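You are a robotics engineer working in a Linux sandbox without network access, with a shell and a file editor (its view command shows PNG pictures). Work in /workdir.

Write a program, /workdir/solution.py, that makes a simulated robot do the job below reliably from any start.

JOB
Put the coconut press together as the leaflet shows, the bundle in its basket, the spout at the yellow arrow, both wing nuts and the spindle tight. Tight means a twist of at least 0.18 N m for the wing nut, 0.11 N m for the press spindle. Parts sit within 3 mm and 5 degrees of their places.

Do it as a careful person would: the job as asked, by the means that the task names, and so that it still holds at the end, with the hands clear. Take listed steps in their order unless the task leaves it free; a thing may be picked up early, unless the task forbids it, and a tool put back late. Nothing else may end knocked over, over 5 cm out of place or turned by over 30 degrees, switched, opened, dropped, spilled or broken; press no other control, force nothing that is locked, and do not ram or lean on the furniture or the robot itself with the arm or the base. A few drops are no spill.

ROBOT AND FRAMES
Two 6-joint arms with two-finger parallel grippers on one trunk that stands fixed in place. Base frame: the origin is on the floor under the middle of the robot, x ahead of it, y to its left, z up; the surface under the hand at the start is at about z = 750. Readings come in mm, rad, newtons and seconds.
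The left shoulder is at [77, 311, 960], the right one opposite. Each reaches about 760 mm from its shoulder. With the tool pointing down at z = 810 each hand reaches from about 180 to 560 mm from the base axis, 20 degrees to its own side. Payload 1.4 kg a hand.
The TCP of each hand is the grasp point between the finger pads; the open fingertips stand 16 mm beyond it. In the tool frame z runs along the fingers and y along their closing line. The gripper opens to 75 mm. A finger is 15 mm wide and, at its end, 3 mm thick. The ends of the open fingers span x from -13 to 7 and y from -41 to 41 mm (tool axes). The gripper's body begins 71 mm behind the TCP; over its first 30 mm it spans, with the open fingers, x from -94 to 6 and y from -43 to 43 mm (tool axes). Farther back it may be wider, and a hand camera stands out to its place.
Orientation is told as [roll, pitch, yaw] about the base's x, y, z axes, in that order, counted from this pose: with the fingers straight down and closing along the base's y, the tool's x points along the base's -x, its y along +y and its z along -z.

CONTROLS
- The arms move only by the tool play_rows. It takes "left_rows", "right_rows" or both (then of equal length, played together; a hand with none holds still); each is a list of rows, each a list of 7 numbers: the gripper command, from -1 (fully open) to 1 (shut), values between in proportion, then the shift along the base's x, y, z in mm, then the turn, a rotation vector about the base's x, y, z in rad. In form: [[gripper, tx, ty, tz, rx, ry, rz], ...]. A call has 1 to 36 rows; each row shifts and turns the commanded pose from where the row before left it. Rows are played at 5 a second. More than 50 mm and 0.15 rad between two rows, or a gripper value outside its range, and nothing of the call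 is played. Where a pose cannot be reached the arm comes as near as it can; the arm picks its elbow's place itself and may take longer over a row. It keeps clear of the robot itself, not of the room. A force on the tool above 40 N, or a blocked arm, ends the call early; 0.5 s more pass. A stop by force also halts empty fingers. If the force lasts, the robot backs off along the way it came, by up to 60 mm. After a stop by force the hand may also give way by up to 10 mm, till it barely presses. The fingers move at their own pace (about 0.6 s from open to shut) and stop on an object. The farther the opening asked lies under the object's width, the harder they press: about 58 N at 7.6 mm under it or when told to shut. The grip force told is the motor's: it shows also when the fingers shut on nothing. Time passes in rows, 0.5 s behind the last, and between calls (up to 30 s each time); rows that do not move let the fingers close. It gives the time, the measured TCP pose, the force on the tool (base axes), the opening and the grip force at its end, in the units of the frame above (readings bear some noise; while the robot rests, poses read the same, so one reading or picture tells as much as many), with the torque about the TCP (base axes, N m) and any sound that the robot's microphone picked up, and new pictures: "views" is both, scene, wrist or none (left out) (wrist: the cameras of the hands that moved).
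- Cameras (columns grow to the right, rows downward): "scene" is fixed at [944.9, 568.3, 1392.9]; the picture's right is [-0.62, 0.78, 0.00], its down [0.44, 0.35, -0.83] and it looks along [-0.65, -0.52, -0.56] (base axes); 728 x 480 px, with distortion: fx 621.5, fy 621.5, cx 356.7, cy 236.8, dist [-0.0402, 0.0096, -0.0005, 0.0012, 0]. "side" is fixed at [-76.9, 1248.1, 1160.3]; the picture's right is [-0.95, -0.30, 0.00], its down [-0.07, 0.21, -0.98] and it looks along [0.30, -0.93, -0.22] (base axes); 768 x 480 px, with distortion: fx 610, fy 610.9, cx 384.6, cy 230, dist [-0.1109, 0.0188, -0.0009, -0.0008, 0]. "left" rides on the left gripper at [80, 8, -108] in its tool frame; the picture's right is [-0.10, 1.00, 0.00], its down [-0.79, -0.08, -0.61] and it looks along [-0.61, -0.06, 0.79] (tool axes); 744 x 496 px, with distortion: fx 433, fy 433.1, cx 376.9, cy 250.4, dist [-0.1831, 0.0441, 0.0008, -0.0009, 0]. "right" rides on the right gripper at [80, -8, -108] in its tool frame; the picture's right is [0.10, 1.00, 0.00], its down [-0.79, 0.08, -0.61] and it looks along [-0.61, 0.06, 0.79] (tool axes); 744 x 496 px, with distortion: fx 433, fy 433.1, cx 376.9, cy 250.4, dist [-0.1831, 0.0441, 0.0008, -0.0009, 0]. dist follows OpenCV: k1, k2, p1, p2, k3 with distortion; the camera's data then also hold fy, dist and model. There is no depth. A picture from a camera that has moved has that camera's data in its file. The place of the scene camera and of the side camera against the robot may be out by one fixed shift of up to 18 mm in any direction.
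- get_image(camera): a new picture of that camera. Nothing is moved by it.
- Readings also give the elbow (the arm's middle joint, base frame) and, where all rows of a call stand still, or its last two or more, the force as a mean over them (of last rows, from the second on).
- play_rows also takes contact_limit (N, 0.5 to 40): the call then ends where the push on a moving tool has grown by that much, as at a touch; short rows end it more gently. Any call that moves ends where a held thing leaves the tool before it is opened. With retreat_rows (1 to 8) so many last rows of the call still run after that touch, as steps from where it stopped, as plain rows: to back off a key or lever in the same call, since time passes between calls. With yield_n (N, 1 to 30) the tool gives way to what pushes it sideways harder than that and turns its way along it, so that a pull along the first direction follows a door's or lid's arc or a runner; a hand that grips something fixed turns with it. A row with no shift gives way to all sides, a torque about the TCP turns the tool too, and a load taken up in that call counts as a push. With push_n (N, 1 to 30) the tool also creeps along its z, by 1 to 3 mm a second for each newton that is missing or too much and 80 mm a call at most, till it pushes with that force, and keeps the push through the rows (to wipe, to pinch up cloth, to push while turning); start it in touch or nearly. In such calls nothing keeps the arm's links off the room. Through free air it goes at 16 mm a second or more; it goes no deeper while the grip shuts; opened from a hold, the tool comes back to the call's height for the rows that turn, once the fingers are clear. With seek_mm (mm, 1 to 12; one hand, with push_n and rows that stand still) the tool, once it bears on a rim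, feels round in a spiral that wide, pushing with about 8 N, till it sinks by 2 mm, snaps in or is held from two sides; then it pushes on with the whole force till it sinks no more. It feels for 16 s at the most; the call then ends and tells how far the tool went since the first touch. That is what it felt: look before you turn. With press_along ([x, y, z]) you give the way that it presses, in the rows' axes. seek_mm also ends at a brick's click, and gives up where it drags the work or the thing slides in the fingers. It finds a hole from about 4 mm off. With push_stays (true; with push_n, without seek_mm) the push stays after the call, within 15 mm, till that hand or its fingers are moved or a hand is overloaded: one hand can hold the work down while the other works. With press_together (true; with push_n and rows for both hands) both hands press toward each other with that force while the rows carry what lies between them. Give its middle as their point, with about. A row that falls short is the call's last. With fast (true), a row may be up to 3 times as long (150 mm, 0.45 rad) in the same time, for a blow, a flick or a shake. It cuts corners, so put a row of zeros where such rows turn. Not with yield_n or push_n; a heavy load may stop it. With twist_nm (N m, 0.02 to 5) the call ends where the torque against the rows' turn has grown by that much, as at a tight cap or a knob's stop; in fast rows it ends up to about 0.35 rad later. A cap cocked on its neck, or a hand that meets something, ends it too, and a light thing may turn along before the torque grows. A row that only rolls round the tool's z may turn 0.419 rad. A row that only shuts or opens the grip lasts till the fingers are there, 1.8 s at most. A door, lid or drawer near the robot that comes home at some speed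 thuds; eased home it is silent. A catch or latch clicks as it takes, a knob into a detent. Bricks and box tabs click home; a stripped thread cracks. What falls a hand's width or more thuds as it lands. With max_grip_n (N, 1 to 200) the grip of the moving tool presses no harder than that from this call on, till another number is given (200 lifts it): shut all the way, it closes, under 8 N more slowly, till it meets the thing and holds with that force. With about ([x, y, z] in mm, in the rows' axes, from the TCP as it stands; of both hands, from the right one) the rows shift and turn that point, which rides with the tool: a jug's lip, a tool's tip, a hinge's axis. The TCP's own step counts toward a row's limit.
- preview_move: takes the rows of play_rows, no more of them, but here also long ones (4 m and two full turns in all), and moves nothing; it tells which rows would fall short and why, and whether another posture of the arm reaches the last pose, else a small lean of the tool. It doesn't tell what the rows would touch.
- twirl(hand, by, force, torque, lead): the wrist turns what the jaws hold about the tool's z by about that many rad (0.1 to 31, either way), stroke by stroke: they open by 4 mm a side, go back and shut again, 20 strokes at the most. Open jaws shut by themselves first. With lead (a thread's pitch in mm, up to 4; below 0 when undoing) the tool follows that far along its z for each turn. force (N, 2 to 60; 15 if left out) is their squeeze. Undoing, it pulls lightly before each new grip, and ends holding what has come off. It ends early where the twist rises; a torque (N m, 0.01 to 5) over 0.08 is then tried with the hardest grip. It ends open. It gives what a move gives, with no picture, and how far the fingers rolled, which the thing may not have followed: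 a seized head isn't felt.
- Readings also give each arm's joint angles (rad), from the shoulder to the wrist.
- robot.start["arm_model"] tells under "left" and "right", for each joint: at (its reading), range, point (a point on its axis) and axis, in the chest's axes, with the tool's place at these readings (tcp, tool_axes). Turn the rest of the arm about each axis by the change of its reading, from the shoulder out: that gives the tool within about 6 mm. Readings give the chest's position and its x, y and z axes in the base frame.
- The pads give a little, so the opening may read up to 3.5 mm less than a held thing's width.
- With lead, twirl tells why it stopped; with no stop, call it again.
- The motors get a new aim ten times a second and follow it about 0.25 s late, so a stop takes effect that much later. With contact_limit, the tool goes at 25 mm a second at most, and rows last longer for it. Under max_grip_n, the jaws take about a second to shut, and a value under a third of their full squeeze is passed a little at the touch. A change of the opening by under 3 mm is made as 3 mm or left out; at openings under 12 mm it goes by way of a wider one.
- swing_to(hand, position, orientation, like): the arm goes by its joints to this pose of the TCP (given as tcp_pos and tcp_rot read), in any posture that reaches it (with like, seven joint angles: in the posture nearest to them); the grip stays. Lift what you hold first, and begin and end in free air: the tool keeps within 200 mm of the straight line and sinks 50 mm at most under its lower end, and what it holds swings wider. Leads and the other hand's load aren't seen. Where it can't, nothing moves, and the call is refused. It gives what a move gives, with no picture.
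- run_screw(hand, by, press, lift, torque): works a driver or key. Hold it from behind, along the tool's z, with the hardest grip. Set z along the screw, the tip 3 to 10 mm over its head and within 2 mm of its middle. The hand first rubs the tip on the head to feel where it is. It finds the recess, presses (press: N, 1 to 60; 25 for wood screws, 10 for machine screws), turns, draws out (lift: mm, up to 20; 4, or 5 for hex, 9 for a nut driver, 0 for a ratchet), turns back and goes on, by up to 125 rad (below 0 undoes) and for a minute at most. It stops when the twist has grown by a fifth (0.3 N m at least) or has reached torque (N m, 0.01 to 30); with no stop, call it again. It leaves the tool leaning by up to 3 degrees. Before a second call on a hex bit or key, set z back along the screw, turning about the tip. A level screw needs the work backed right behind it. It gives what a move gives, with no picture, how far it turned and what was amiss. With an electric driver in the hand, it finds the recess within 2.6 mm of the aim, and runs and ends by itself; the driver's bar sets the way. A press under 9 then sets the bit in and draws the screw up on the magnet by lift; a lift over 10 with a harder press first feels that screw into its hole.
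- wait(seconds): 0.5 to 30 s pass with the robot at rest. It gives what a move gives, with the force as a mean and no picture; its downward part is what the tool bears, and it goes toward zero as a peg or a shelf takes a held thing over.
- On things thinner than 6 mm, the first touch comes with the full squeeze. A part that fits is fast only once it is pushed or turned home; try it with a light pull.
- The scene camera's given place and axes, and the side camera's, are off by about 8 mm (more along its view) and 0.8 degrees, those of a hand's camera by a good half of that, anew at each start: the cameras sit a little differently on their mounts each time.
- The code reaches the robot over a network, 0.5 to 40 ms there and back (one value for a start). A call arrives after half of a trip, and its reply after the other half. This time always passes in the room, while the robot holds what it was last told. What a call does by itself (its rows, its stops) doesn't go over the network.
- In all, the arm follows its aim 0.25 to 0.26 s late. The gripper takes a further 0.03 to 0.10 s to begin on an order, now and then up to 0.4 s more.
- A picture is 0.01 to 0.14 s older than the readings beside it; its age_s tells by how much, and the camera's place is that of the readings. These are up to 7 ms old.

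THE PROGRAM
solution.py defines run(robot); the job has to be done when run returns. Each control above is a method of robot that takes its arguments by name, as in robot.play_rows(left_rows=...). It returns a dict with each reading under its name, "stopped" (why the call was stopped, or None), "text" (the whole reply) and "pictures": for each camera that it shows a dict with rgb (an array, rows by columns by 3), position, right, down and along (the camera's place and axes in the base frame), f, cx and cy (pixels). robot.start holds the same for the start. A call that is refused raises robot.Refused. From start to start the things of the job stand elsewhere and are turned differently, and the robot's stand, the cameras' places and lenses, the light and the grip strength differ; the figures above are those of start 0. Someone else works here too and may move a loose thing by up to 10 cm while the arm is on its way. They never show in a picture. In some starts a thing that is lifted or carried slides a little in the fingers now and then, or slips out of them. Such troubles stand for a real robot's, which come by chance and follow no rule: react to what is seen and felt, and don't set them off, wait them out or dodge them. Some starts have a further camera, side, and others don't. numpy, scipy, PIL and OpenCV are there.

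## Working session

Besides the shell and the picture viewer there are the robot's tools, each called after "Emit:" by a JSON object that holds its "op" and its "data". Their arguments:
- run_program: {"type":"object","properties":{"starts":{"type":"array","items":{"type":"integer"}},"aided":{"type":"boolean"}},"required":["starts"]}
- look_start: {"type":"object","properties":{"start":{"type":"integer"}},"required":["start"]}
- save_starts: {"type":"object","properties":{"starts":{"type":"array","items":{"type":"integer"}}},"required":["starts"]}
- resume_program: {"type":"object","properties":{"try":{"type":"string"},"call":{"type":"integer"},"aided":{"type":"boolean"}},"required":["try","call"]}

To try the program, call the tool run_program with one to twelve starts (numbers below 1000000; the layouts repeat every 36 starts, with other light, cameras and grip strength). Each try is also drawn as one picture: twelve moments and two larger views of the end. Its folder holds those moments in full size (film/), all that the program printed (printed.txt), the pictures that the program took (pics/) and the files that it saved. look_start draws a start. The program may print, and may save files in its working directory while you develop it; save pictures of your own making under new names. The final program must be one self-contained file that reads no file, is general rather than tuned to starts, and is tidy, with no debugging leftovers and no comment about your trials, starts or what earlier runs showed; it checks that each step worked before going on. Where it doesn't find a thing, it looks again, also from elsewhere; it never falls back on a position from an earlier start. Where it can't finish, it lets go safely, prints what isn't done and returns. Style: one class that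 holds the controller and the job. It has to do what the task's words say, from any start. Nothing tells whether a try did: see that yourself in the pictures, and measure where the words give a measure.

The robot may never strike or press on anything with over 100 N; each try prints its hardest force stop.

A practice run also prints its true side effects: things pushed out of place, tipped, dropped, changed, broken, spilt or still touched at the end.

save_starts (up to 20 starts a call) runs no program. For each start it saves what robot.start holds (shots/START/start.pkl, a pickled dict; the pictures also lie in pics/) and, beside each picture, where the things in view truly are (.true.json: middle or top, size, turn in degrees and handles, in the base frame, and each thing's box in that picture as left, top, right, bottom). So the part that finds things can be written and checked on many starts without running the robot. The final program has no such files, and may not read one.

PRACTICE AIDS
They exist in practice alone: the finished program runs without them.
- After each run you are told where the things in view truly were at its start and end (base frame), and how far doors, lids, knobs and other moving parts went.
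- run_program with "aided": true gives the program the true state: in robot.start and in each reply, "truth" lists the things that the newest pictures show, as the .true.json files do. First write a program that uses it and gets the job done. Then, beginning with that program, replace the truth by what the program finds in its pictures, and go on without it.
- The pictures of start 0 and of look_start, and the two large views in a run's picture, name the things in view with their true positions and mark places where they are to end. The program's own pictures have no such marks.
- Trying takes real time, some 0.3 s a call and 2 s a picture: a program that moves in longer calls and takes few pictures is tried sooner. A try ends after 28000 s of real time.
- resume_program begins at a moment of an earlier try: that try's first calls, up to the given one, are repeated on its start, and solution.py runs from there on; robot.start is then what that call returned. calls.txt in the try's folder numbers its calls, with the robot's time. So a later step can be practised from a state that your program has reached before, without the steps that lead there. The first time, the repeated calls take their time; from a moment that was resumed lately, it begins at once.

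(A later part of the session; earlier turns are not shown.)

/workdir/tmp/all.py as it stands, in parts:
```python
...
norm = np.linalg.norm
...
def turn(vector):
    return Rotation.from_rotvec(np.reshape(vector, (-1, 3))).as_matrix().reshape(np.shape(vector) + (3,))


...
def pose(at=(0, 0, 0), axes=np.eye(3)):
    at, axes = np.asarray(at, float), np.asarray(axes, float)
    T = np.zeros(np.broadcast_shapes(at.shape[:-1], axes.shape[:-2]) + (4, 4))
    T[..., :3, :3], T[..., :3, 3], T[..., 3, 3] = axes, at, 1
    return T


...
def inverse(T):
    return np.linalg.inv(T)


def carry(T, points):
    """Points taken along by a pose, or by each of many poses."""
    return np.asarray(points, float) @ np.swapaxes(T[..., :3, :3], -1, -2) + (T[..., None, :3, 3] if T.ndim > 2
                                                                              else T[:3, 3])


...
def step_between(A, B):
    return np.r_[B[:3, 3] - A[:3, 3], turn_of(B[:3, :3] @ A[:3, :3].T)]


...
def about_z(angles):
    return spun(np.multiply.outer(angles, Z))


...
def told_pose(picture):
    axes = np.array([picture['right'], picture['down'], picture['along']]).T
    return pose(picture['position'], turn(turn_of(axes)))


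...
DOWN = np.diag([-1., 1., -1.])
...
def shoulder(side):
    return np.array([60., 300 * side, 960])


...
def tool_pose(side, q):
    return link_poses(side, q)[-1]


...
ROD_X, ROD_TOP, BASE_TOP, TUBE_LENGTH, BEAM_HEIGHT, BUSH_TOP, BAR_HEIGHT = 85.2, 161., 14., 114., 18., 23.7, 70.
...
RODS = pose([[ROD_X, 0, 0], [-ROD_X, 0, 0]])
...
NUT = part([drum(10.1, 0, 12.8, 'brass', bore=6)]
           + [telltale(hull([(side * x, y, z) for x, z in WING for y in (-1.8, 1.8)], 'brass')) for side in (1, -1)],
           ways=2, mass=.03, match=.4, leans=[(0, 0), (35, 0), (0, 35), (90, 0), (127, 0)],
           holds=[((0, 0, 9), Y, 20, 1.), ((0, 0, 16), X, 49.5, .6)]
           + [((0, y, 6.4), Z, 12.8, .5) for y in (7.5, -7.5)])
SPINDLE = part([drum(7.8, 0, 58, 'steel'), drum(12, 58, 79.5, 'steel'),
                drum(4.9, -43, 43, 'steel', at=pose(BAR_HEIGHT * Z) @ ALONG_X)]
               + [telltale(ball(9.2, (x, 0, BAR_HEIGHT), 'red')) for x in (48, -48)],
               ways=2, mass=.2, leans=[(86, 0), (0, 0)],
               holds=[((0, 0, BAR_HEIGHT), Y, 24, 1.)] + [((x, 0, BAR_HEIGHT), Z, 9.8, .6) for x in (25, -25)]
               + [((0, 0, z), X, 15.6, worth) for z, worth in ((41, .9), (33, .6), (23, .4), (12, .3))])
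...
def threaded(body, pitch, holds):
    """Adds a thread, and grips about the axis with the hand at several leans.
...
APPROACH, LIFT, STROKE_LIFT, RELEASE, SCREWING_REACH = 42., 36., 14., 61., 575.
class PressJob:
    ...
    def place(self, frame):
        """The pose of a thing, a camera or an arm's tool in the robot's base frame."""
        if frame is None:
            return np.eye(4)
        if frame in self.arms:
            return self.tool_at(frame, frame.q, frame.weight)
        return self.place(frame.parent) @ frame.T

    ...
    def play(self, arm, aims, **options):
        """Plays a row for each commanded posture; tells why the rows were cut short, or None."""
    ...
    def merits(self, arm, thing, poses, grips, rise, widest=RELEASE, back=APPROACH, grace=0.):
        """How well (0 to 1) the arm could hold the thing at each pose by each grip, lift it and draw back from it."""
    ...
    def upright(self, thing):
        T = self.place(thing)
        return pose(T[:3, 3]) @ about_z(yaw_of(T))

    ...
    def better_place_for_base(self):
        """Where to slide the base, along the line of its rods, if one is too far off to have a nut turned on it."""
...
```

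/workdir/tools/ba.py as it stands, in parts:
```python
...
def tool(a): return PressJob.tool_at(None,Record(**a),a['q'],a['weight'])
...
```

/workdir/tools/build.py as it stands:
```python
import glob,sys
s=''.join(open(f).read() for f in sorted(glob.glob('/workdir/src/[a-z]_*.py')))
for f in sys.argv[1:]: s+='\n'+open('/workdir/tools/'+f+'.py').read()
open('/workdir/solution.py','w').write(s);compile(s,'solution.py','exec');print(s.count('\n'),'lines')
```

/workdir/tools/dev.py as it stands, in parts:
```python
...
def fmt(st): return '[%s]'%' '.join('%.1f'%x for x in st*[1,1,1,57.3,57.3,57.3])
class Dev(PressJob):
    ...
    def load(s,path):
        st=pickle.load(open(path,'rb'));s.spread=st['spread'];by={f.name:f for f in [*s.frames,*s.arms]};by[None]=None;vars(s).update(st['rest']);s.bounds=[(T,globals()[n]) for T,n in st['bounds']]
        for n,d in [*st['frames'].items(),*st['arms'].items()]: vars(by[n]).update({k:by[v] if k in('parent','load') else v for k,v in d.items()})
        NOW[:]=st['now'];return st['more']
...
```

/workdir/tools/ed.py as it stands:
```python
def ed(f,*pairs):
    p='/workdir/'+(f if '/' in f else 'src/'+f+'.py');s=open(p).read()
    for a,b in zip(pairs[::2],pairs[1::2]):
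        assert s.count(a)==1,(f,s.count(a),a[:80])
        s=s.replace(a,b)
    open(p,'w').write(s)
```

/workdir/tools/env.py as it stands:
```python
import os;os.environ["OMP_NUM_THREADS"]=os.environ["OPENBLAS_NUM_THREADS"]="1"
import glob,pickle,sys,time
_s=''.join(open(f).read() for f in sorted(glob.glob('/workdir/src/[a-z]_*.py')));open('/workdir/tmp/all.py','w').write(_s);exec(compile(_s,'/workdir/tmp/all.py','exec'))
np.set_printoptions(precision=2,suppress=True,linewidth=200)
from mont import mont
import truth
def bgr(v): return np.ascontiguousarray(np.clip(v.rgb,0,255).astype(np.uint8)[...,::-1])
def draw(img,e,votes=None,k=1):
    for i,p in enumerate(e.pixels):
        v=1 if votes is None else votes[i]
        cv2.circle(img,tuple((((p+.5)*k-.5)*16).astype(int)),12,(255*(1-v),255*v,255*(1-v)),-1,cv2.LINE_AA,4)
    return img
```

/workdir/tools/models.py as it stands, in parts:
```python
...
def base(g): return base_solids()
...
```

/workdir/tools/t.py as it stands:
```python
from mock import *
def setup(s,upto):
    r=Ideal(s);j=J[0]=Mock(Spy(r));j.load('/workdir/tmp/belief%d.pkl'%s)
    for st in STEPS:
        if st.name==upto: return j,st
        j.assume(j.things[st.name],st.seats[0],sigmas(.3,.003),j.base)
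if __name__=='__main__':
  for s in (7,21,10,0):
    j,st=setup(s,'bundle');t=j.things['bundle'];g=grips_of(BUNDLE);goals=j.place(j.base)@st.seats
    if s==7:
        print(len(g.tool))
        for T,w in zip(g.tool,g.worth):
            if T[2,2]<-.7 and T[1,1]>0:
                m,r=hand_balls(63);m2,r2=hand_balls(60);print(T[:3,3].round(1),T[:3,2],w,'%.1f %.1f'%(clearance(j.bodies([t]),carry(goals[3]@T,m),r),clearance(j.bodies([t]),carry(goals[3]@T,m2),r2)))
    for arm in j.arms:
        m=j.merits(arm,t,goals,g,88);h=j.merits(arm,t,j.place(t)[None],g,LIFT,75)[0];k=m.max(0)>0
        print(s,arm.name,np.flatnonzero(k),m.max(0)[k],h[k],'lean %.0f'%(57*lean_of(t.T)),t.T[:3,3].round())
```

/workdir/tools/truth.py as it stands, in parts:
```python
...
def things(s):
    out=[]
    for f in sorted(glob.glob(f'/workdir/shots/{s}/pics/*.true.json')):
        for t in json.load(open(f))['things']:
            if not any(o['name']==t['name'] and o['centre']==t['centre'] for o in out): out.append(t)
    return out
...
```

```bash
cd /workdir; cat src/e_search.py; cd tools; python3 - <<'E' 2>&1 | head
from t import *
o=[]
for s in range(36):
    st=pickle.load(open('/workdir/tmp/belief%d.pkl'%s,'rb'));T=st['frames']['base']['T']
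    rods=carry(T,RODS[:,:3,3]);o.append((int(np.min([norm((rods-shoulder(k))[:,:2],axis=1) for k in (1,-1)],0).max()),s))
print(sorted(o))
E
```

```text
# ---------------------------------------------------------------- searching a picture for a thing

PAINTS = np.array(['black', 'brass', 'green', 'pale', 'red', 'shade', 'steel'])
SIGHTS = unit(thinned(unit(np.mgrid[-9:9:18j, -9:9:18j, -9:9:18j].reshape(3, -1).T), .27))


def poise(body, T):
    """The cosine of the angle by which a body is tipped from the way it usually rests."""
    return T[..., 2, :3] @ body.rests[0, 2, :3]


def has_fallen(body, T):
    return poise(body, T) < .7


def sketches_of(body, view):
    """The edge points of a body as seen from each of the SIGHTS."""
    if body.sketches is None:
        found = []
        for sight in SIGHTS:
            camera = pose(body.middle + 420 * sight, turn(turn_onto(Z, -sight)))
            edges = visible_edges(view, camera, np.eye(4), body)
            shares = np.cumsum(edges.weight / edges.weight.sum() + .25 * edges.telltale / (edges.telltale.sum() + 3))
            edges = subset(edges, np.searchsorted(shares, (np.arange(56) + .5) / 56 * shares[-1]))
            found.append((edges.world, edges.tangents, np.searchsorted(PAINTS, edges.paint)))
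        body.sketches = Record(**dict(zip(('points', 'tangents', 'paint'), map(np.array, zip(*found)))))
    return body.sketches


def chart(view, camera, blinds):
    """Maps of a picture: the distance to an edge of each of 8 directions, the borders of each paint, what is free."""
    dx, dy = (d - .55 * d.mean(-1, keepdims=True) for d in (view.dx, view.dy))
    doubled = cv2.GaussianBlur(np.stack([(dx * dx - dy * dy).sum(-1), 2 * (dx * dy).sum(-1)], -1), (0, 0), .7) @ [1, 1j]
    slope = 100 * np.sqrt(doubled) / (1.2 + view.rgb.mean(-1) / 70)
    edges = cv2.Canny(slope.real.astype(np.int16), slope.imag.astype(np.int16), 70, 140, L2gradient=True) > 0
    gaps = [cv2.distanceTransform(np.uint8(~(edges & (np.abs(wrapped(np.angle(doubled) - angle)) < .65))),
                                  cv2.DIST_L2, 3) for angle in circle(8)]
    around = np.ones((7, 7))
    borders = [cv2.dilate(cv2.dilate(share, around) * (1 - .8 * cv2.erode(share, around) * (share.min() < 1)), around)
               for share in (np.float32(paint_share(paint, view.rgb)) for paint in PAINTS)]
    grid = np.stack(np.meshgrid(*(np.arange(1.5, size, 4) for size in view.size)), -1)
    eye, rays = camera[:3, 3], to_rays(view.lens, grid.reshape(-1, 2)) @ camera[:3, :3].T
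    ranges = (TABLE - eye[2]) / np.minimum(rays[:, 2], -.01)
    free = (cast(blinds, eye, rays)[0] > ranges) & (ranges < 700)
    free = cv2.resize(np.uint8(free.reshape(grid.shape[:2])), tuple(view.size), interpolation=cv2.INTER_NEAREST)
    free = cv2.erode(free, around, borderValue=0) > 0
    return Record(gaps=np.array(gaps), borders=np.array(borders), free=free, spots=np.argwhere(edges & free))


def search(view, camera, maps, body, dice, count=12000):
    """The likeliest poses of a body at rest on the bench: throws that put one of its edge points on an edge of
    the picture, of which the best are improved by trial."""
    sketches, eye = sketches_of(body, view), camera[:3, 3]

    def sketch(T, toward_eye):
        return subset(sketches, (np.einsum('nij,ni->nj', T[:, :3, :3], toward_eye) @ SIGHTS.T).argmax(1))

    def merit(T, width):
        edges, seen = sketch(T, eye - carry(T, [body.middle])[:, 0]), inverse(camera) @ T
        points, tangents = carry(seen, edges.points), edges.tangents @ np.swapaxes(seen[:, :3, :3], 1, 2)
        x, y = np.moveaxis(np.clip(to_pixels(view.lens, points) + .5, 0, view.size - 1).astype(int), -1, 0)
        heading = tangents * points[..., 2:] - points * tangents[..., 2:]
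        way = np.round(np.arctan2(heading[..., 1], heading[..., 0]) * 8 / np.pi).astype(int)
        along, across = (1 / (1 + (maps.gaps[(way + k) % 8, y, x] / width) ** 2) for k in (4, 0))
        votes = (along - .35 * across) * (.1 + maps.borders[edges.paint, y, x])
        return np.where(maps.free[y, x], votes, .2).mean(1) - .08 * has_fallen(body, T)

    def throws(paint, count):
        odds = maps.borders[paint][tuple(maps.spots.T)].astype(float) ** 3 + 1e-9
        rays = to_rays(view.lens, dice.choice(maps.spots, count, p=odds / odds.sum())[:, ::-1]) @ camera[:3, :3].T
        rests = body.rests[dice.integers(len(body.rests), size=count) * dice.integers(2, size=count)]
        T = about_z(dice.uniform(0, 2 * np.pi, count)) @ rests
        edges = sketch(T, -rays)
        chosen = ((edges.paint == paint) + dice.random(edges.paint.shape)).argmax(1)
        points = carry(T, edges.points[np.arange(count), chosen, None])[:, 0]
        ranges = (body.level + points[:, 2] - eye[2]) / rays[:, 2]
        return pose(eye + ranges[:, None] * rays - points) @ T

    def best(T, width, spacing, most):
        merits = np.concatenate([merit(some, width) for some in np.array_split(T, len(T) // 1500 + 1)])
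        order = np.argsort(-merits)
        marks = np.hstack([carry(T[order], [body.middle])[:, 0] / spacing, 1.2 * T[order, 2, :3]])
        return T[order[np.sort(np.unique(np.round(marks), axis=0, return_index=True)[1])[:most]]]

    if len(maps.spots) == 0:
        return []
    paints, least = np.unique(sketches.paint), 1.2 + body.radius / 70
    T = best(np.vstack([throws(paint, count // len(paints)) for paint in paints]), 2.5 * least, 12, 30)
    for size in (3, 2, 1.3, .8):
        shifts = dice.normal(size=(60, len(T), 3)) * size * least * (np.arange(60) > 0)[:, None, None]
        yaws = shifts[..., 2] * 1.5 / body.radius
        yaws[36:], shifts[36:] = yaws[36:] / 3 + circle(24)[:, None], shifts[36:] / 3
        pivots = np.where(T[:, 2, 2:3] > .9, T[:, :3, 3], carry(T, [body.middle])[:, 0])
        trials = pose(pivots + shifts * [1, 1, 0]) @ about_z(yaws) @ pose(-pivots) @ T
        merits = merit(trials.reshape(-1, 4, 4), least * max(1, .6 * size)).reshape(60, -1)
        T = trials[merits.argmax(0), np.arange(len(T))]
    T = best(T, least, 20, 6)
    return zip(T, merit(T, least))
[(382, 1), (402, 11), (403, 17), (410, 24), (412, 16), (420, 12), (423, 2), (438, 27), (442, 6), (447, 30), (455, 26), (462, 33), (470, 14), (476, 0), (489, 35), (499, 25), (499, 29), (502, 15), (504, 3), (504, 34), (511, 20), (518, 22), (519, 4), (529, 9), (538, 13), (540, 8), (542, 28), (551, 5), (554, 18), (562, 7), (563, 10), (577, 21), (618, 19), (635, 23), (635, 31), (662, 32)]
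```

```bash
cd /workdir; tools/sc 029 | cut -c1-130 | head -40
```

```text
11 fir l T ok18 no0 ft2 ang140 z 146.5 yaw 180 lean 11 o19.0 .25 .48 .59
11 sec r T ok13 no0 ft0 ang180 z 147.2 yaw 180 lean 11 o19.0 .23 .36 .34 .45 .51
11 spi r T ok16 no0 ft0 ang122 z 130.6 yaw 135 lean 47 o22.3 .13 .14 .16 .22 .39 .59
12 fir r T ok13 no1 ft0 ang172 z 146.9 yaw 180 lean 11 o19.1 .17 .23 .30 .34 .41 .36 .55
12 sec l T ok14 no0 ft1 ang177 z 146.9 yaw 180 lean 11 o19.1 .16 .23 .32 .38 .47
12 spi r T ok17 no0 ft2 ang127 z 130.6 yaw 180 lean 23 o23.0 .19 .31 .26 .26 .12 .32 .44
13 fir l T ok26 no0 ft1 ang85 z 147.2 yaw 152 lean 41 o19.6 .15 .25 .31 .31 .39 .43 .50
13 sec l T ok15 no0 ft2 ang172 z 147.4 yaw -0 lean 11 o19.2 .13 .28 .30 .33 .25 .46 .41
13 spi l T ok16 no4 ft1 ang121 z 130.9 yaw -15 lean 47 o22.6 .21 .22 .21 .43 .53
14 fir l T ok26 no1 ft4 ang94 z 146.5 yaw -28 lean 41 o19.8 .28 .59
14 sec l T ok12 no0 ft0 ang185 z 147.8 yaw 180 lean 11 o18.9 .14 .24 .29 .40 .43 .48
14 spi l T ok15 no0 ft0 ang121 z 131.7 yaw -45 lean 34 o22.6 .19 .17 .18 .45 .67
15 fir l T ok24 no0 ft1 ang95 z 146.8 yaw 165 lean 41 o19.7 .23 .24 .15 .27 .38 .43 .53
15 sec l T ok13 no0 ft0 ang175 z 147.4 yaw -0 lean 11 o19.0 .33 .28 .40 .47
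15 spi l T ok15 no0 ft0 ang124 z 130.9 yaw 150 lean 34 o23.1 .28 .25 .33 .26 .21 .31 .52
17 fir l T ok13 no0 ft0 ang177 z 147.4 yaw 180 lean 11 o19.2 .19 .26 .22 .37 .36 .46 .55
17 sec l T ok14 no3 ft0 ang183 z 147.6 yaw -0 lean 11 o18.9 .11 .26 .32 .38 .45 .48
17 spi l T ok11 no0 ft0 ang169 z 131.3 yaw 15 lean 11 o22.4 .24 .22 .30 .46
18 fir l T ok28 no1 ft2 ang79 z 146.8 yaw -165 lean 54 o19.8 .06 .17 .17 .28 .64
18 sec l T ok13 no0 ft1 ang174 z 147.5 yaw 180 lean 11 o18.9 .18 .31 .40 .44 .56
18 spi l T ok16 no0 ft0 ang115 z 131.3 yaw -45 lean 47 o22.8 .50
20 fir r T ok24 no0 ft2 ang91 z 147.8 yaw 90 lean 41 o48.6 .21 .30 .29 .41 .40 .42 .48
21 fir l F ok50 no20 ft9 ang55 z 147.3 yaw 90 lean 47 o48.6 0.09
21 fir l T ok8 no8 ft3 ang42 z 147.1 yaw 90 lean 47 o48.5 .29 .52 .62
22 fir r T ok28 no4 ft11 ang87 z 146.9 yaw 90 lean 34 o48.4 .25 .31 .31 .47 .57
22 sec r T ok13 no0 ft1 ang181 z 146.9 yaw -0 lean 11 o19.0 .22 .30 .42 .46
22 spi r T ok15 no2 ft1 ang123 z 130.9 yaw 150 lean 41 o23.0 .16 .27 .25 .37 .54
9 fir l T ok13 no0 ft1 ang174 z 147.2 yaw -0 lean 11 o19.2 .28 .28 .36 .35 .33 .47 .40
9 sec l T ok28 no0 ft0 ang80 z 146.7 yaw 90 lean 47 o48.3 .18 .27 .29 .41 .48
9 spi l T ok16 no0 ft0 ang119 z 130.6 yaw -0 lean 54 o23.0 .27 .21 .11 .31 .43
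```

```bash
cd /workdir/tools; python3 - <<'E'
from ed import ed
ed('d_parts','''def threaded(body, pitch, holds):
    """Adds a thread, and grips about the axis with the hand at several leans.

    Each hold is a height, the width there, the opening that clears it, its worth and the hand's bearings."""
    found = [(pose(height * Z, turn(np.radians(bearing) * Z) @ turn(-lean * Y) @ DOWN) @ pose([-1.5, 0, -10.5]), *more)
             for height, *more, bearings in holds for bearing in np.r_[bearings, np.add(bearings, 180)]
             for lean in (.2, .4, .6, .72, .82, .95)]
    body.pitch = pitch
    body.twists = Record(**dict(zip(('tool', 'width', 'opening', 'worth'), map(np.array, zip(*found)))))


threaded(NUT, 1.5, [(9.5, 20, 62, 1., [0]), (9.5, 20, 62, .8, [-15, 15]), (9.5, 20, 62, .5, [-28, 28]),
                    (16, 49.5, 62, .9, [90]), (16, 49.5, 62, .7, [83, 97])])
threaded(SPINDLE, 3., [(BAR_HEIGHT + 5, 24, 40, 1., np.arange(-45, 46, 15)), (BAR_HEIGHT + 11, 24, 40, .4, [70, 90, 110])])
''','''def threaded(body, pitch, opening, catch, holds):
    """Adds a thread, and grips about the axis with the hand at several leans and slants.

    Each hold is a height, the width there, its worth and the hand's bearings in degrees. On the round hub the fingers
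    may slide as far as the bearing catch, where they meet the wings or the bar: that is the grip's play."""
    found = [(pose(height * Z, Rotation.from_euler('ZXY', [bearing + half, slant, -lean]).as_matrix() @ DOWN)
              @ pose([-1.5, 0, -10.5]), width, opening, worth * (.4 if slant else 1),
              (bearing - np.radians(catch)) * (width < 30))
             for height, width, worth, bearings in holds for bearing in np.radians(bearings) for half in (0, np.pi)
             for lean, slant in [*product((.2, .4, .6, .72, .82, .95), [0]), *product((.4, .6, .8), (-.2, .2))]]
    body.pitch, body.twists = pitch, columns(found, 'tool width opening worth play')


threaded(NUT, 1.5, 62, -35, [(9.5, 20, 1., [0]), (9.5, 20, .8, [-15, 15]), (9.5, 20, .5, [-28, 28]),
                             (16, 49.5, .9, [90]), (16, 49.5, .7, [83, 97])])
threaded(SPINDLE, 3., 40, -55, [(BAR_HEIGHT + 5, 24, 1., np.arange(-45, 46, 15)),
                                (BAR_HEIGHT + 11, 24, .4, [70, 90, 110])])
''','''        body.grips = Record(**dict(zip(('tool', 'width', 'opening', 'worth'), map(np.array, zip(*found)))))
''','''        body.grips = columns(found, 'tool width opening worth')
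''','''def grips_of(body):
''','''def columns(rows, names):
    return Record(**dict(zip(names.split(), map(np.array, zip(*rows)))))


def grips_of(body):
''')
E
python3 build.py dev full; cat > /tmp/w.py <<'E'
import sys;sys.path.insert(0,'/workdir/tools')
from t import *
for s in map(int,sys.argv[1:]):
    j,st=setup(s,'spindle')
    if j.better_place_for_base() is not None: j.base.T=j.better_place_for_base()
    t=max((j.things['first nut'],j.things['second nut']),key=lambda t:min(norm((j.place(t)[:3,3]-shoulder(k))[:2]) for k in (1,-1)))
    g=NUT.twists;plain=np.abs(g.tool[:,2,1])<.01
    for arm in j.arms:
        t0=time.process_time()
        M=j.merits(arm,t,j.upright(t)@about_z(np.arange(48)*-np.pi/24),g,STROKE_LIFT,back=0,grace=3.3)>.27
        A=np.array([np.minimum.accumulate(np.roll(M,-k,0)).sum(0) for k in range(0,24,2)]);F=(A-1)*7.5-np.degrees(g.play)
        if F.max()>0: print(s,arm.name[0],int(norm((j.place(t)[:3,3]-shoulder(arm.side))[:2])),F[:,plain].max(1).astype(int),F.max(1).astype(int),F[:,g.width<30].max(1).astype(int),'%.1f'%(time.process_time()-t0))
E
python3 /tmp/w.py 14 22 9 13 18 7 21 19 32 2>&1 | head -30
```

```text
1938 lines
14 l 476 [ 42 142 142 127 112  97 128 115 100  87  72  57] [142 142 142 142 143 128 128 135 128 115 100 135] [ 70  55  40  25 143 128 128 135 128 115 100  85] 1.5
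14 r 470 [143 130 115 100  87  72  57  42 150 142 127 112] [143 130 135 122 107  92 150 150 150 142 142 143] [143 130 135 122 107  92  79  64  49  34  19 143] 1.6
22 l 669 [45 32 17  2 -7 -7 -7 -7 45 37 22  7] [45 32 17  2 -7 -7 -7 -7 45 37 22  7] [ 45  32  17   2 -12 -14 -14 -14 -14 -14 -14 -14] 0.1
22 r 518 [ 32 135 127 112  97 128 115 100  85  72  57  45] [135 135 135 135 128 128 115 120 107 100  85 112] [ 57  42  27  12 128 128 115 120 107 100  85  70] 1.3
9 l 529 [ 75  60  45  30 127 127 112  97  82 105  92  83] [ 90  75  62 120 127 127 120 120 105 105  92 105] [ 90  75  62  47  34  19   4 120 105 105  92 105] 1.1
9 r 536 [112 105  90  75  68  90  77  62  47  32  17   8] [112 105  97  98  85  90  77  85  70  55  42 105] [ 12  -3 -14  98  85  90  77  85  70  55  42  27] 0.9
13 l 538 [ 30  52 120 112  97  82  67  92  77  62  49  45] [112 112 120 112 112 105  90  92 105  92  77  62] [ 47  32  17   2 -12 105  90  92 105  92  77  62] 1.0
13 r 541 [ 82 105  98  85  70  57  42  27  12 112 112  97] [ 97 105  98  85  90  75  60  45 112 112 112  97] [-14 105  98  85  90  75  60  45  30  15   0 -14] 0.8
18 l 554 [ 53  40  25  10 105  97  82  75  67  83  68  68] [ 68  53  38  97 105  97  90  90  77  83  68  75] [ 68  53  38  23   8  -6 -14  23  77  83  68  75] 0.8
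18 r 600 [67 67 52 45 30 53 40 25 10 -3 -7 -7] [75 67 52 45 68 55 40 25 10  8 -6 -7] [-12 -14 -14 -14  68  55  40  25  10   8  -6 -14] 0.4
7 l 591 [ 0 45 67 67 52 37 38 25 15  0 -7  8] [10 60 67 67 52 53 40 30 22 38 25 10] [ 10  -5 -14 -14 -14  53  40  25  10  38  25  10] 0.5
7 r 562 [ 75 105  92  77  62  49  34  19   4 112 105  90] [ 82 105  92  85  70  55  42  27 105 112 105  97] [-14 105  92  85  70  55  42  27  12  -3 -14 -14] 0.7
21 l 577 [38 23  8 22 75 75 60 52 45 30 15 45] [47 32 17 30 75 75 60 60 52 37 22 45] [ 47  32  17   2 -12 -14 -14  23  45  32  17  45] 0.6
21 r 595 [67 67 52 37 60 53 40 25 12 -3 -7 -7] [75 67 52 37 70 55 40 25 15  2 -7 82] [-14 -14 -14 -14  70  55  40  25  15   2 -12 -14] 0.4
19 l 631 [38 25 10 -4 -7 -7 -7 60 52 37 22 38] [45 30 15  0 -7 -7 -7 60 52 37 22 38] [ 45  30  15   0 -14 -14 -14 -14 -14 -14 -14  38] 0.2
19 r 571 [ 0 52 82 67 52 45 38 25 25 10 -4  8] [67 60 82 67 52 53 40 30 25 47 32 17] [ 10  -5 -14 -14 -14  53  40  25  25  47  32  17] 0.6
32 l 576 [53 38 23  8  7 75 75 67 60 45 30 60] [62 47 32 17 60 75 75 82 67 52 37 60] [ 62  47  32  17   2 -12 -14 -14   8  45  32  60] 0.6
32 r 571 [75 82 75 60 60 53 53 40 25 10 -4  0] [75 82 75 67 68 55 53 68 55 40 25 82] [  2 -12 -14 -14  68  55  53  68  55  40  25  10] 0.6
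```

```bash
cd /workdir; awk '($1==823||$1==855||$1==858||$1==811||$1==826) && / see /' runs/029_start21/log.txt | cut -c1-150; tools/vw 029_start21 811 823 826 858
```

```text
 811 1258.1  see l beam True m0.58 w82 t0.58 [-0.9 -1.8 -0.5 -0.1 -0.1 0.0] -> [480.6  34.2 879. ] y168.5 l0.2
 811 1258.1  see l first nut True m0.60 w160 t0.64 [0.7 0.1 0.1 -0.1 -0.3 0.5] -> [563.4  16.4 896.6] y96.8 l0.9
 823 1274.3  see l base None m0.45 w24 t0.00 [0.9 0.4 3.8 -0.1 -0.2 0.0] -> [479.7  34.2 750.1] y-11.5 l0.2
 823 1274.3  see l beam None m0.07 w201 t0.13 [-0.2 0.1 -0.1 -0.0 -0.0 -0.0] -> [480.8  34.8 879. ] y168.4 l0.2
 823 1274.3  see l first nut True m0.10 w146 t0.14 [0.1 -0.0 -0.1 0.0 -0.0 8.1] -> [566.   13.9 901. ] y95.0 l0.9
 826 1279.1  see l beam False m0.37 w54 t0.00 [0.1 -1.6 -0.5 0.0 -0.1 0.3] -> [480.9  34.8 879. ] y168.4 l0.2
 826 1279.1  see l first nut True m0.07 w163 t0.04 [0.1 -0.2 -0.1 0.0 0.0 -0.2] -> [562.7  16.2 896.2] y94.5 l1.1
 855 1322.1  see l base None m0.03 w21 t0.00 [0.1 0.1 0.0 -0.0 0.0 0.0] -> [479.8  34.3 750.1] y-11.5 l0.2
 855 1322.1  see l beam False m0.11 w162 t0.09 [-1.4 1.5 -3.0 -0.0 -0.2 -0.3] -> [481.   34.9 879. ] y168.4 l0.3
 855 1322.1  see l first nut True m0.02 w155 t0.03 [0.0 0.1 0.0 -0.0 0.0 0.5] -> [566.7  13.8 904.2] y95.5 l1.0
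 858 1327.1  see l beam False m0.34 w53 t0.00 [-0.1 -1.3 -0.3 0.0 -0.0 0.0] -> [481.   34.8 879. ] y168.4 l0.3
 858 1327.1  see l first nut False m0.07 w166 t0.05 [-0.9 0.8 -0.6 -0.3 -0.0 1.1] -> [566.7  13.8 904.2] y95.5 l1.0
```

View /workdir/tmp/a.png

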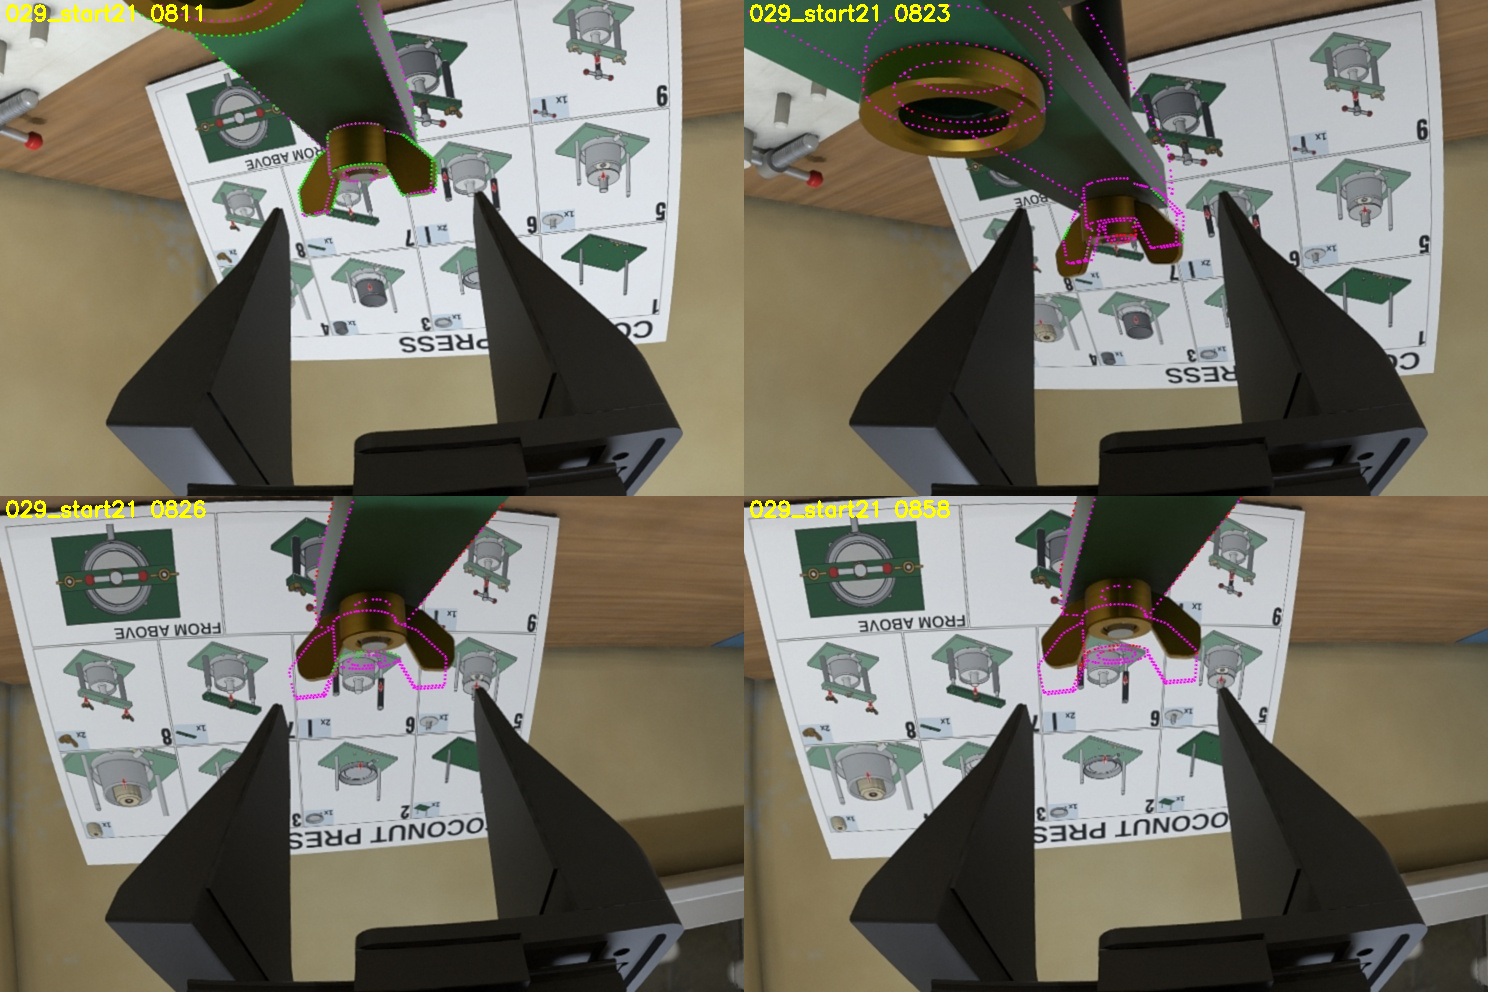

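```bash
cd /workdir/tools; python3 - <<'E' 2>&1 | head -40
from t import *
import glob
for n in (811,823,826,855,858,902,948):
    st=pickle.load(open('/workdir/runs/029_start21/s%04d.pkl'%n,'rb'));a=st['arms']['left'];p=st['more'][0]
    print(n,a['q'],((a['aim']-a['q'])*1e3).round(),p.get('age_s'),(inverse(a['told'])@told_pose(p))[:3,3],fmt(step_between(a['told'],tool_pose(1,a['aim']))))
L=[]
for f in glob.glob('/workdir/runs/029_start1[1-8]/s0[0-9]?0.pkl'):
    st=pickle.load(open(f,'rb'))
    for a in st['arms'].values():
        if not a['load']: L.append(a['aim']-a['q'])
print(len(L));print((np.percentile(L,[0,1,10,50,90,99,100],axis=0)*1e3).round())
E
sed -n '818,826p' ../runs/029_start21/calls.txt | cut -c1-200
```

```text
811 [0.52 0.68 1.28 0.42 1.69 0.15] [ 4. -3.  5. -6. -8.  1.] 0.116 [  80.12    8.52 -106.84] [-1.5 -3.1 0.4 -0.4 -0.0 -0.5]
823 [0.51 0.67 1.33 0.41 1.63 0.1 ] [  1. -15. -26.  -3. -10.  -2.] 0.126 [  79.2     8.58 -106.89] [5.7 -5.9 18.7 -1.6 -2.1 -0.5]
826 [0.6  0.8  1.01 0.69 2.06 0.57] [  5.   3.   9. -16.  -2. -10.] 0.101 [  80.04    8.2  -107.12] [-0.4 -3.0 -3.3 0.2 -0.1 -0.8]
855 [0.5  0.67 1.32 0.4  1.62 0.1 ] [  5. -15. -18.   1.   3.   2.] 0.103 [  80.64    8.23 -106.82] [2.9 -4.5 14.9 -0.8 -1.6 -0.1]
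858 [0.6  0.8  1.   0.69 2.05 0.56] [  6.  15. -14.  11.   7.   6.] 0.12 [  79.78    8.26 -106.81] [-1.1 -2.4 -3.9 0.4 0.4 0.1]
902 [0.51 0.67 1.32 0.41 1.63 0.1 ] [  3. -13. -24.  -5.  -8.   4.] 0.116 [  80.1     8.15 -106.68] [5.0 -6.4 17.3 -1.6 -1.9 -0.3]
948 [0.51 0.67 1.29 0.42 1.65 0.12] [ 2. -9.  0. -7. -8. -2.] 0.115 [  79.79    8.31 -106.9 ] [0.4 -2.7 5.5 -0.7 -0.6 -0.5]
243
[[-25. -52. -25. -29. -26. -23.]
 [-23. -30. -21. -21. -17. -19.]
 [ -7. -14. -14. -11. -10.  -9.]
 [  1.  -1.  -1.  -1.  -1.   0.]
 [  7.  13.  10.   9.   9.  10.]
 [ 14.  20.  26.  14.  44.  20.]
 [ 18.  22.  54.  17.  51.  40.]]
818 1267.8 s play_rows
819 1268.8 s play_rows
820 1269.7 s play_rows
821 1270.6 s play_rows
822 1274.3 s play_rows
823 1274.3 s get_image
824 1275.9 s play_rows
825 1279.1 s play_rows
826 1279.1 s get_image
```

```bash
cd /workdir/tools; python3 - <<'E' 2>&1 | head -40
from t import *
import glob
for s in (9,11,13,15,18,22):
    L=[];F=sorted(glob.glob('/workdir/runs/029_start%d/s0*.pkl'%s));first={}
    for f in F:
        st=pickle.load(open(f,'rb'));p,n=st['more'];a=st['arms'][n]
        m=(inverse(a['told'])@told_pose(p))[:3,3];first.setdefault(n,m);L.append(norm(m-first[n]))
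    L=np.array(L);print(s,len(L),p['age_s'],np.percentile(L,[50,75,90,95,99,100]),[f[-8:-4] for f,l in zip(F,L) if l>.7][:12])
E
head -12 ../src/a_geom.py; sed -n 1,60p mock.py | cut -c1-220
```

```text
9 223 0.038 [1.21 1.68 2.35 2.65 3.14 3.35] ['0006', '0008', '0010', '0012', '0014', '0021', '0025', '0027', '0030', '0033', '0035', '0037']
11 291 0.055 [1.15 1.61 1.88 2.1  2.48 2.85] ['0006', '0010', '0012', '0014', '0019', '0021', '0023', '0025', '0027', '0030', '0032', '0035']
13 256 0.112 [1.17 1.49 1.8  1.99 2.17 2.58] ['0006', '0008', '0010', '0012', '0014', '0021', '0023', '0025', '0027', '0030', '0032', '0035']
15 242 0.088 [1.32 1.69 2.12 2.44 2.68 2.71] ['0006', '0008', '0010', '0012', '0014', '0019', '0021', '0023', '0025', '0027', '0030', '0033']
18 244 0.107 [1.39 1.85 2.21 2.31 2.54 2.8 ] ['0006', '0008', '0019', '0021', '0023', '0025', '0027', '0043', '0050', '0057', '0062', '0067']
22 223 0.035 [1.04 1.53 2.06 2.32 3.05 3.19] ['0006', '0008', '0010', '0012', '0014', '0025', '0030', '0041', '0043', '0044', '0053', '0054']
from contextlib import suppress
from itertools import accumulate, product
from types import SimpleNamespace as Record

import cv2
import numpy as np
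from scipy.linalg import block_diag
from scipy.spatial import ConvexHull
from scipy.spatial.transform import Rotation

norm = np.linalg.norm
X, Y, Z = np.eye(3)
from replay import *
class Ideal:
    class Refused(Exception): pass
    def __init__(s,k): s.start=truth.start(k%36);s.T={h:told_tool(s.start,h) for h in('left','right')};s.o={h:75 for h in s.T};s.t=0;s.width=0
    def play_rows(s,fast=False,**k):
        for h in s.T:
            for r in k.get(h+'_rows',[]):
                r=np.array(r);assert norm(r[1:4])<=50*(1+2*fast) and norm(r[4:])<=.15*(1+2*fast),r
                s.T[h]=nudged(s.T[h],r[1:]);s.o[h]=(1-r[0])*37.5 or s.width;s.t+=.2
        s.t+=.5;o=dict(t=s.t,text='',stopped=None)
        for h,T in s.T.items(): o.update({h+'_tcp_pos':T[:3,3],h+'_tcp_rot':Rotation.from_matrix(T[:3,:3]@DOWN).as_euler('xyz'),h+'_grip_width':s.o[h],h+'_ft_force':[0,0,0],h+'_wrist_torque':[0,0,.5]})
        return o
class Mock(Dev):
    def picture(s,arm): s.robot.r.t+=.3;s.pics+=1;return Record(arm=arm)
    def track(s,*a,**k): return True
    def find_heading(s,*a): pass
    def check_load(s,arm): s.picture(arm)
    def lose(s,t): raise RuntimeError('lost '+t.name)
    def survey(s): pass
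    def dump(s,*a): pass
    def take(s,arm,t,g): s.robot.r.width=g.width;return super().take(arm,t,g)
    def regrip(s,arm,t,g): s.robot.r.width=g.width;s.strokes[-1]+=1;return super().regrip(arm,t,g)
    def do_step(s,st): s.step=st;s.strokes+=[0]*(st.torque>0);super().do_step(st)
    def plan_grip(s,t,*a):
        p=super().plan_grip(t,*a)
        if p is None: return p
        s.notes+=(str(p.grip.slant) if norm(p.grip.slant) else '')+' %s:%s%.2f%s'%(t.name.split()[-1][:3],p.arm.name[0],p.merit,'' if p.stopover is None else '>');return p
    def let_go(s,arm,parent=None):
        t=arm.load;super().let_go(arm,parent)
        if parent is s.base: t.T[2,3]=s.step.seats[0][2,3]
        elif t is not s.base: t.T[2,3]+=3
    def drive(s,arm,*a,**k):
        r=super().drive(arm,*a,**k)
        return 'torque' if 'twist_nm' in k and s.things[s.step.name].T[2,3]<s.step.tight else r
import env;env.FRICTION*=0.01
if __name__=='__main__':
  for s in map(int,sys.argv[1:]):
    r=Ideal(s);j=J[0]=Mock(Spy(r));j.load('/workdir/tmp/belief%d.pkl'%s);j.notes='';j.strokes=[];j.pics=0;say('START',s);t0=time.time()
    for a in j.arms: r.T[a.name]=a.told;a.aim=a.q.copy();a.grip=75.
    j.read(r.play_rows())
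    try: j.run()
    except Exception: print(traceback.format_exc()[-700:])
    print(s,'t%.0f cpu%.0f pics%d'%(r.t,time.time()-t0,j.pics),j.notes,j.strokes,flush=True)
```

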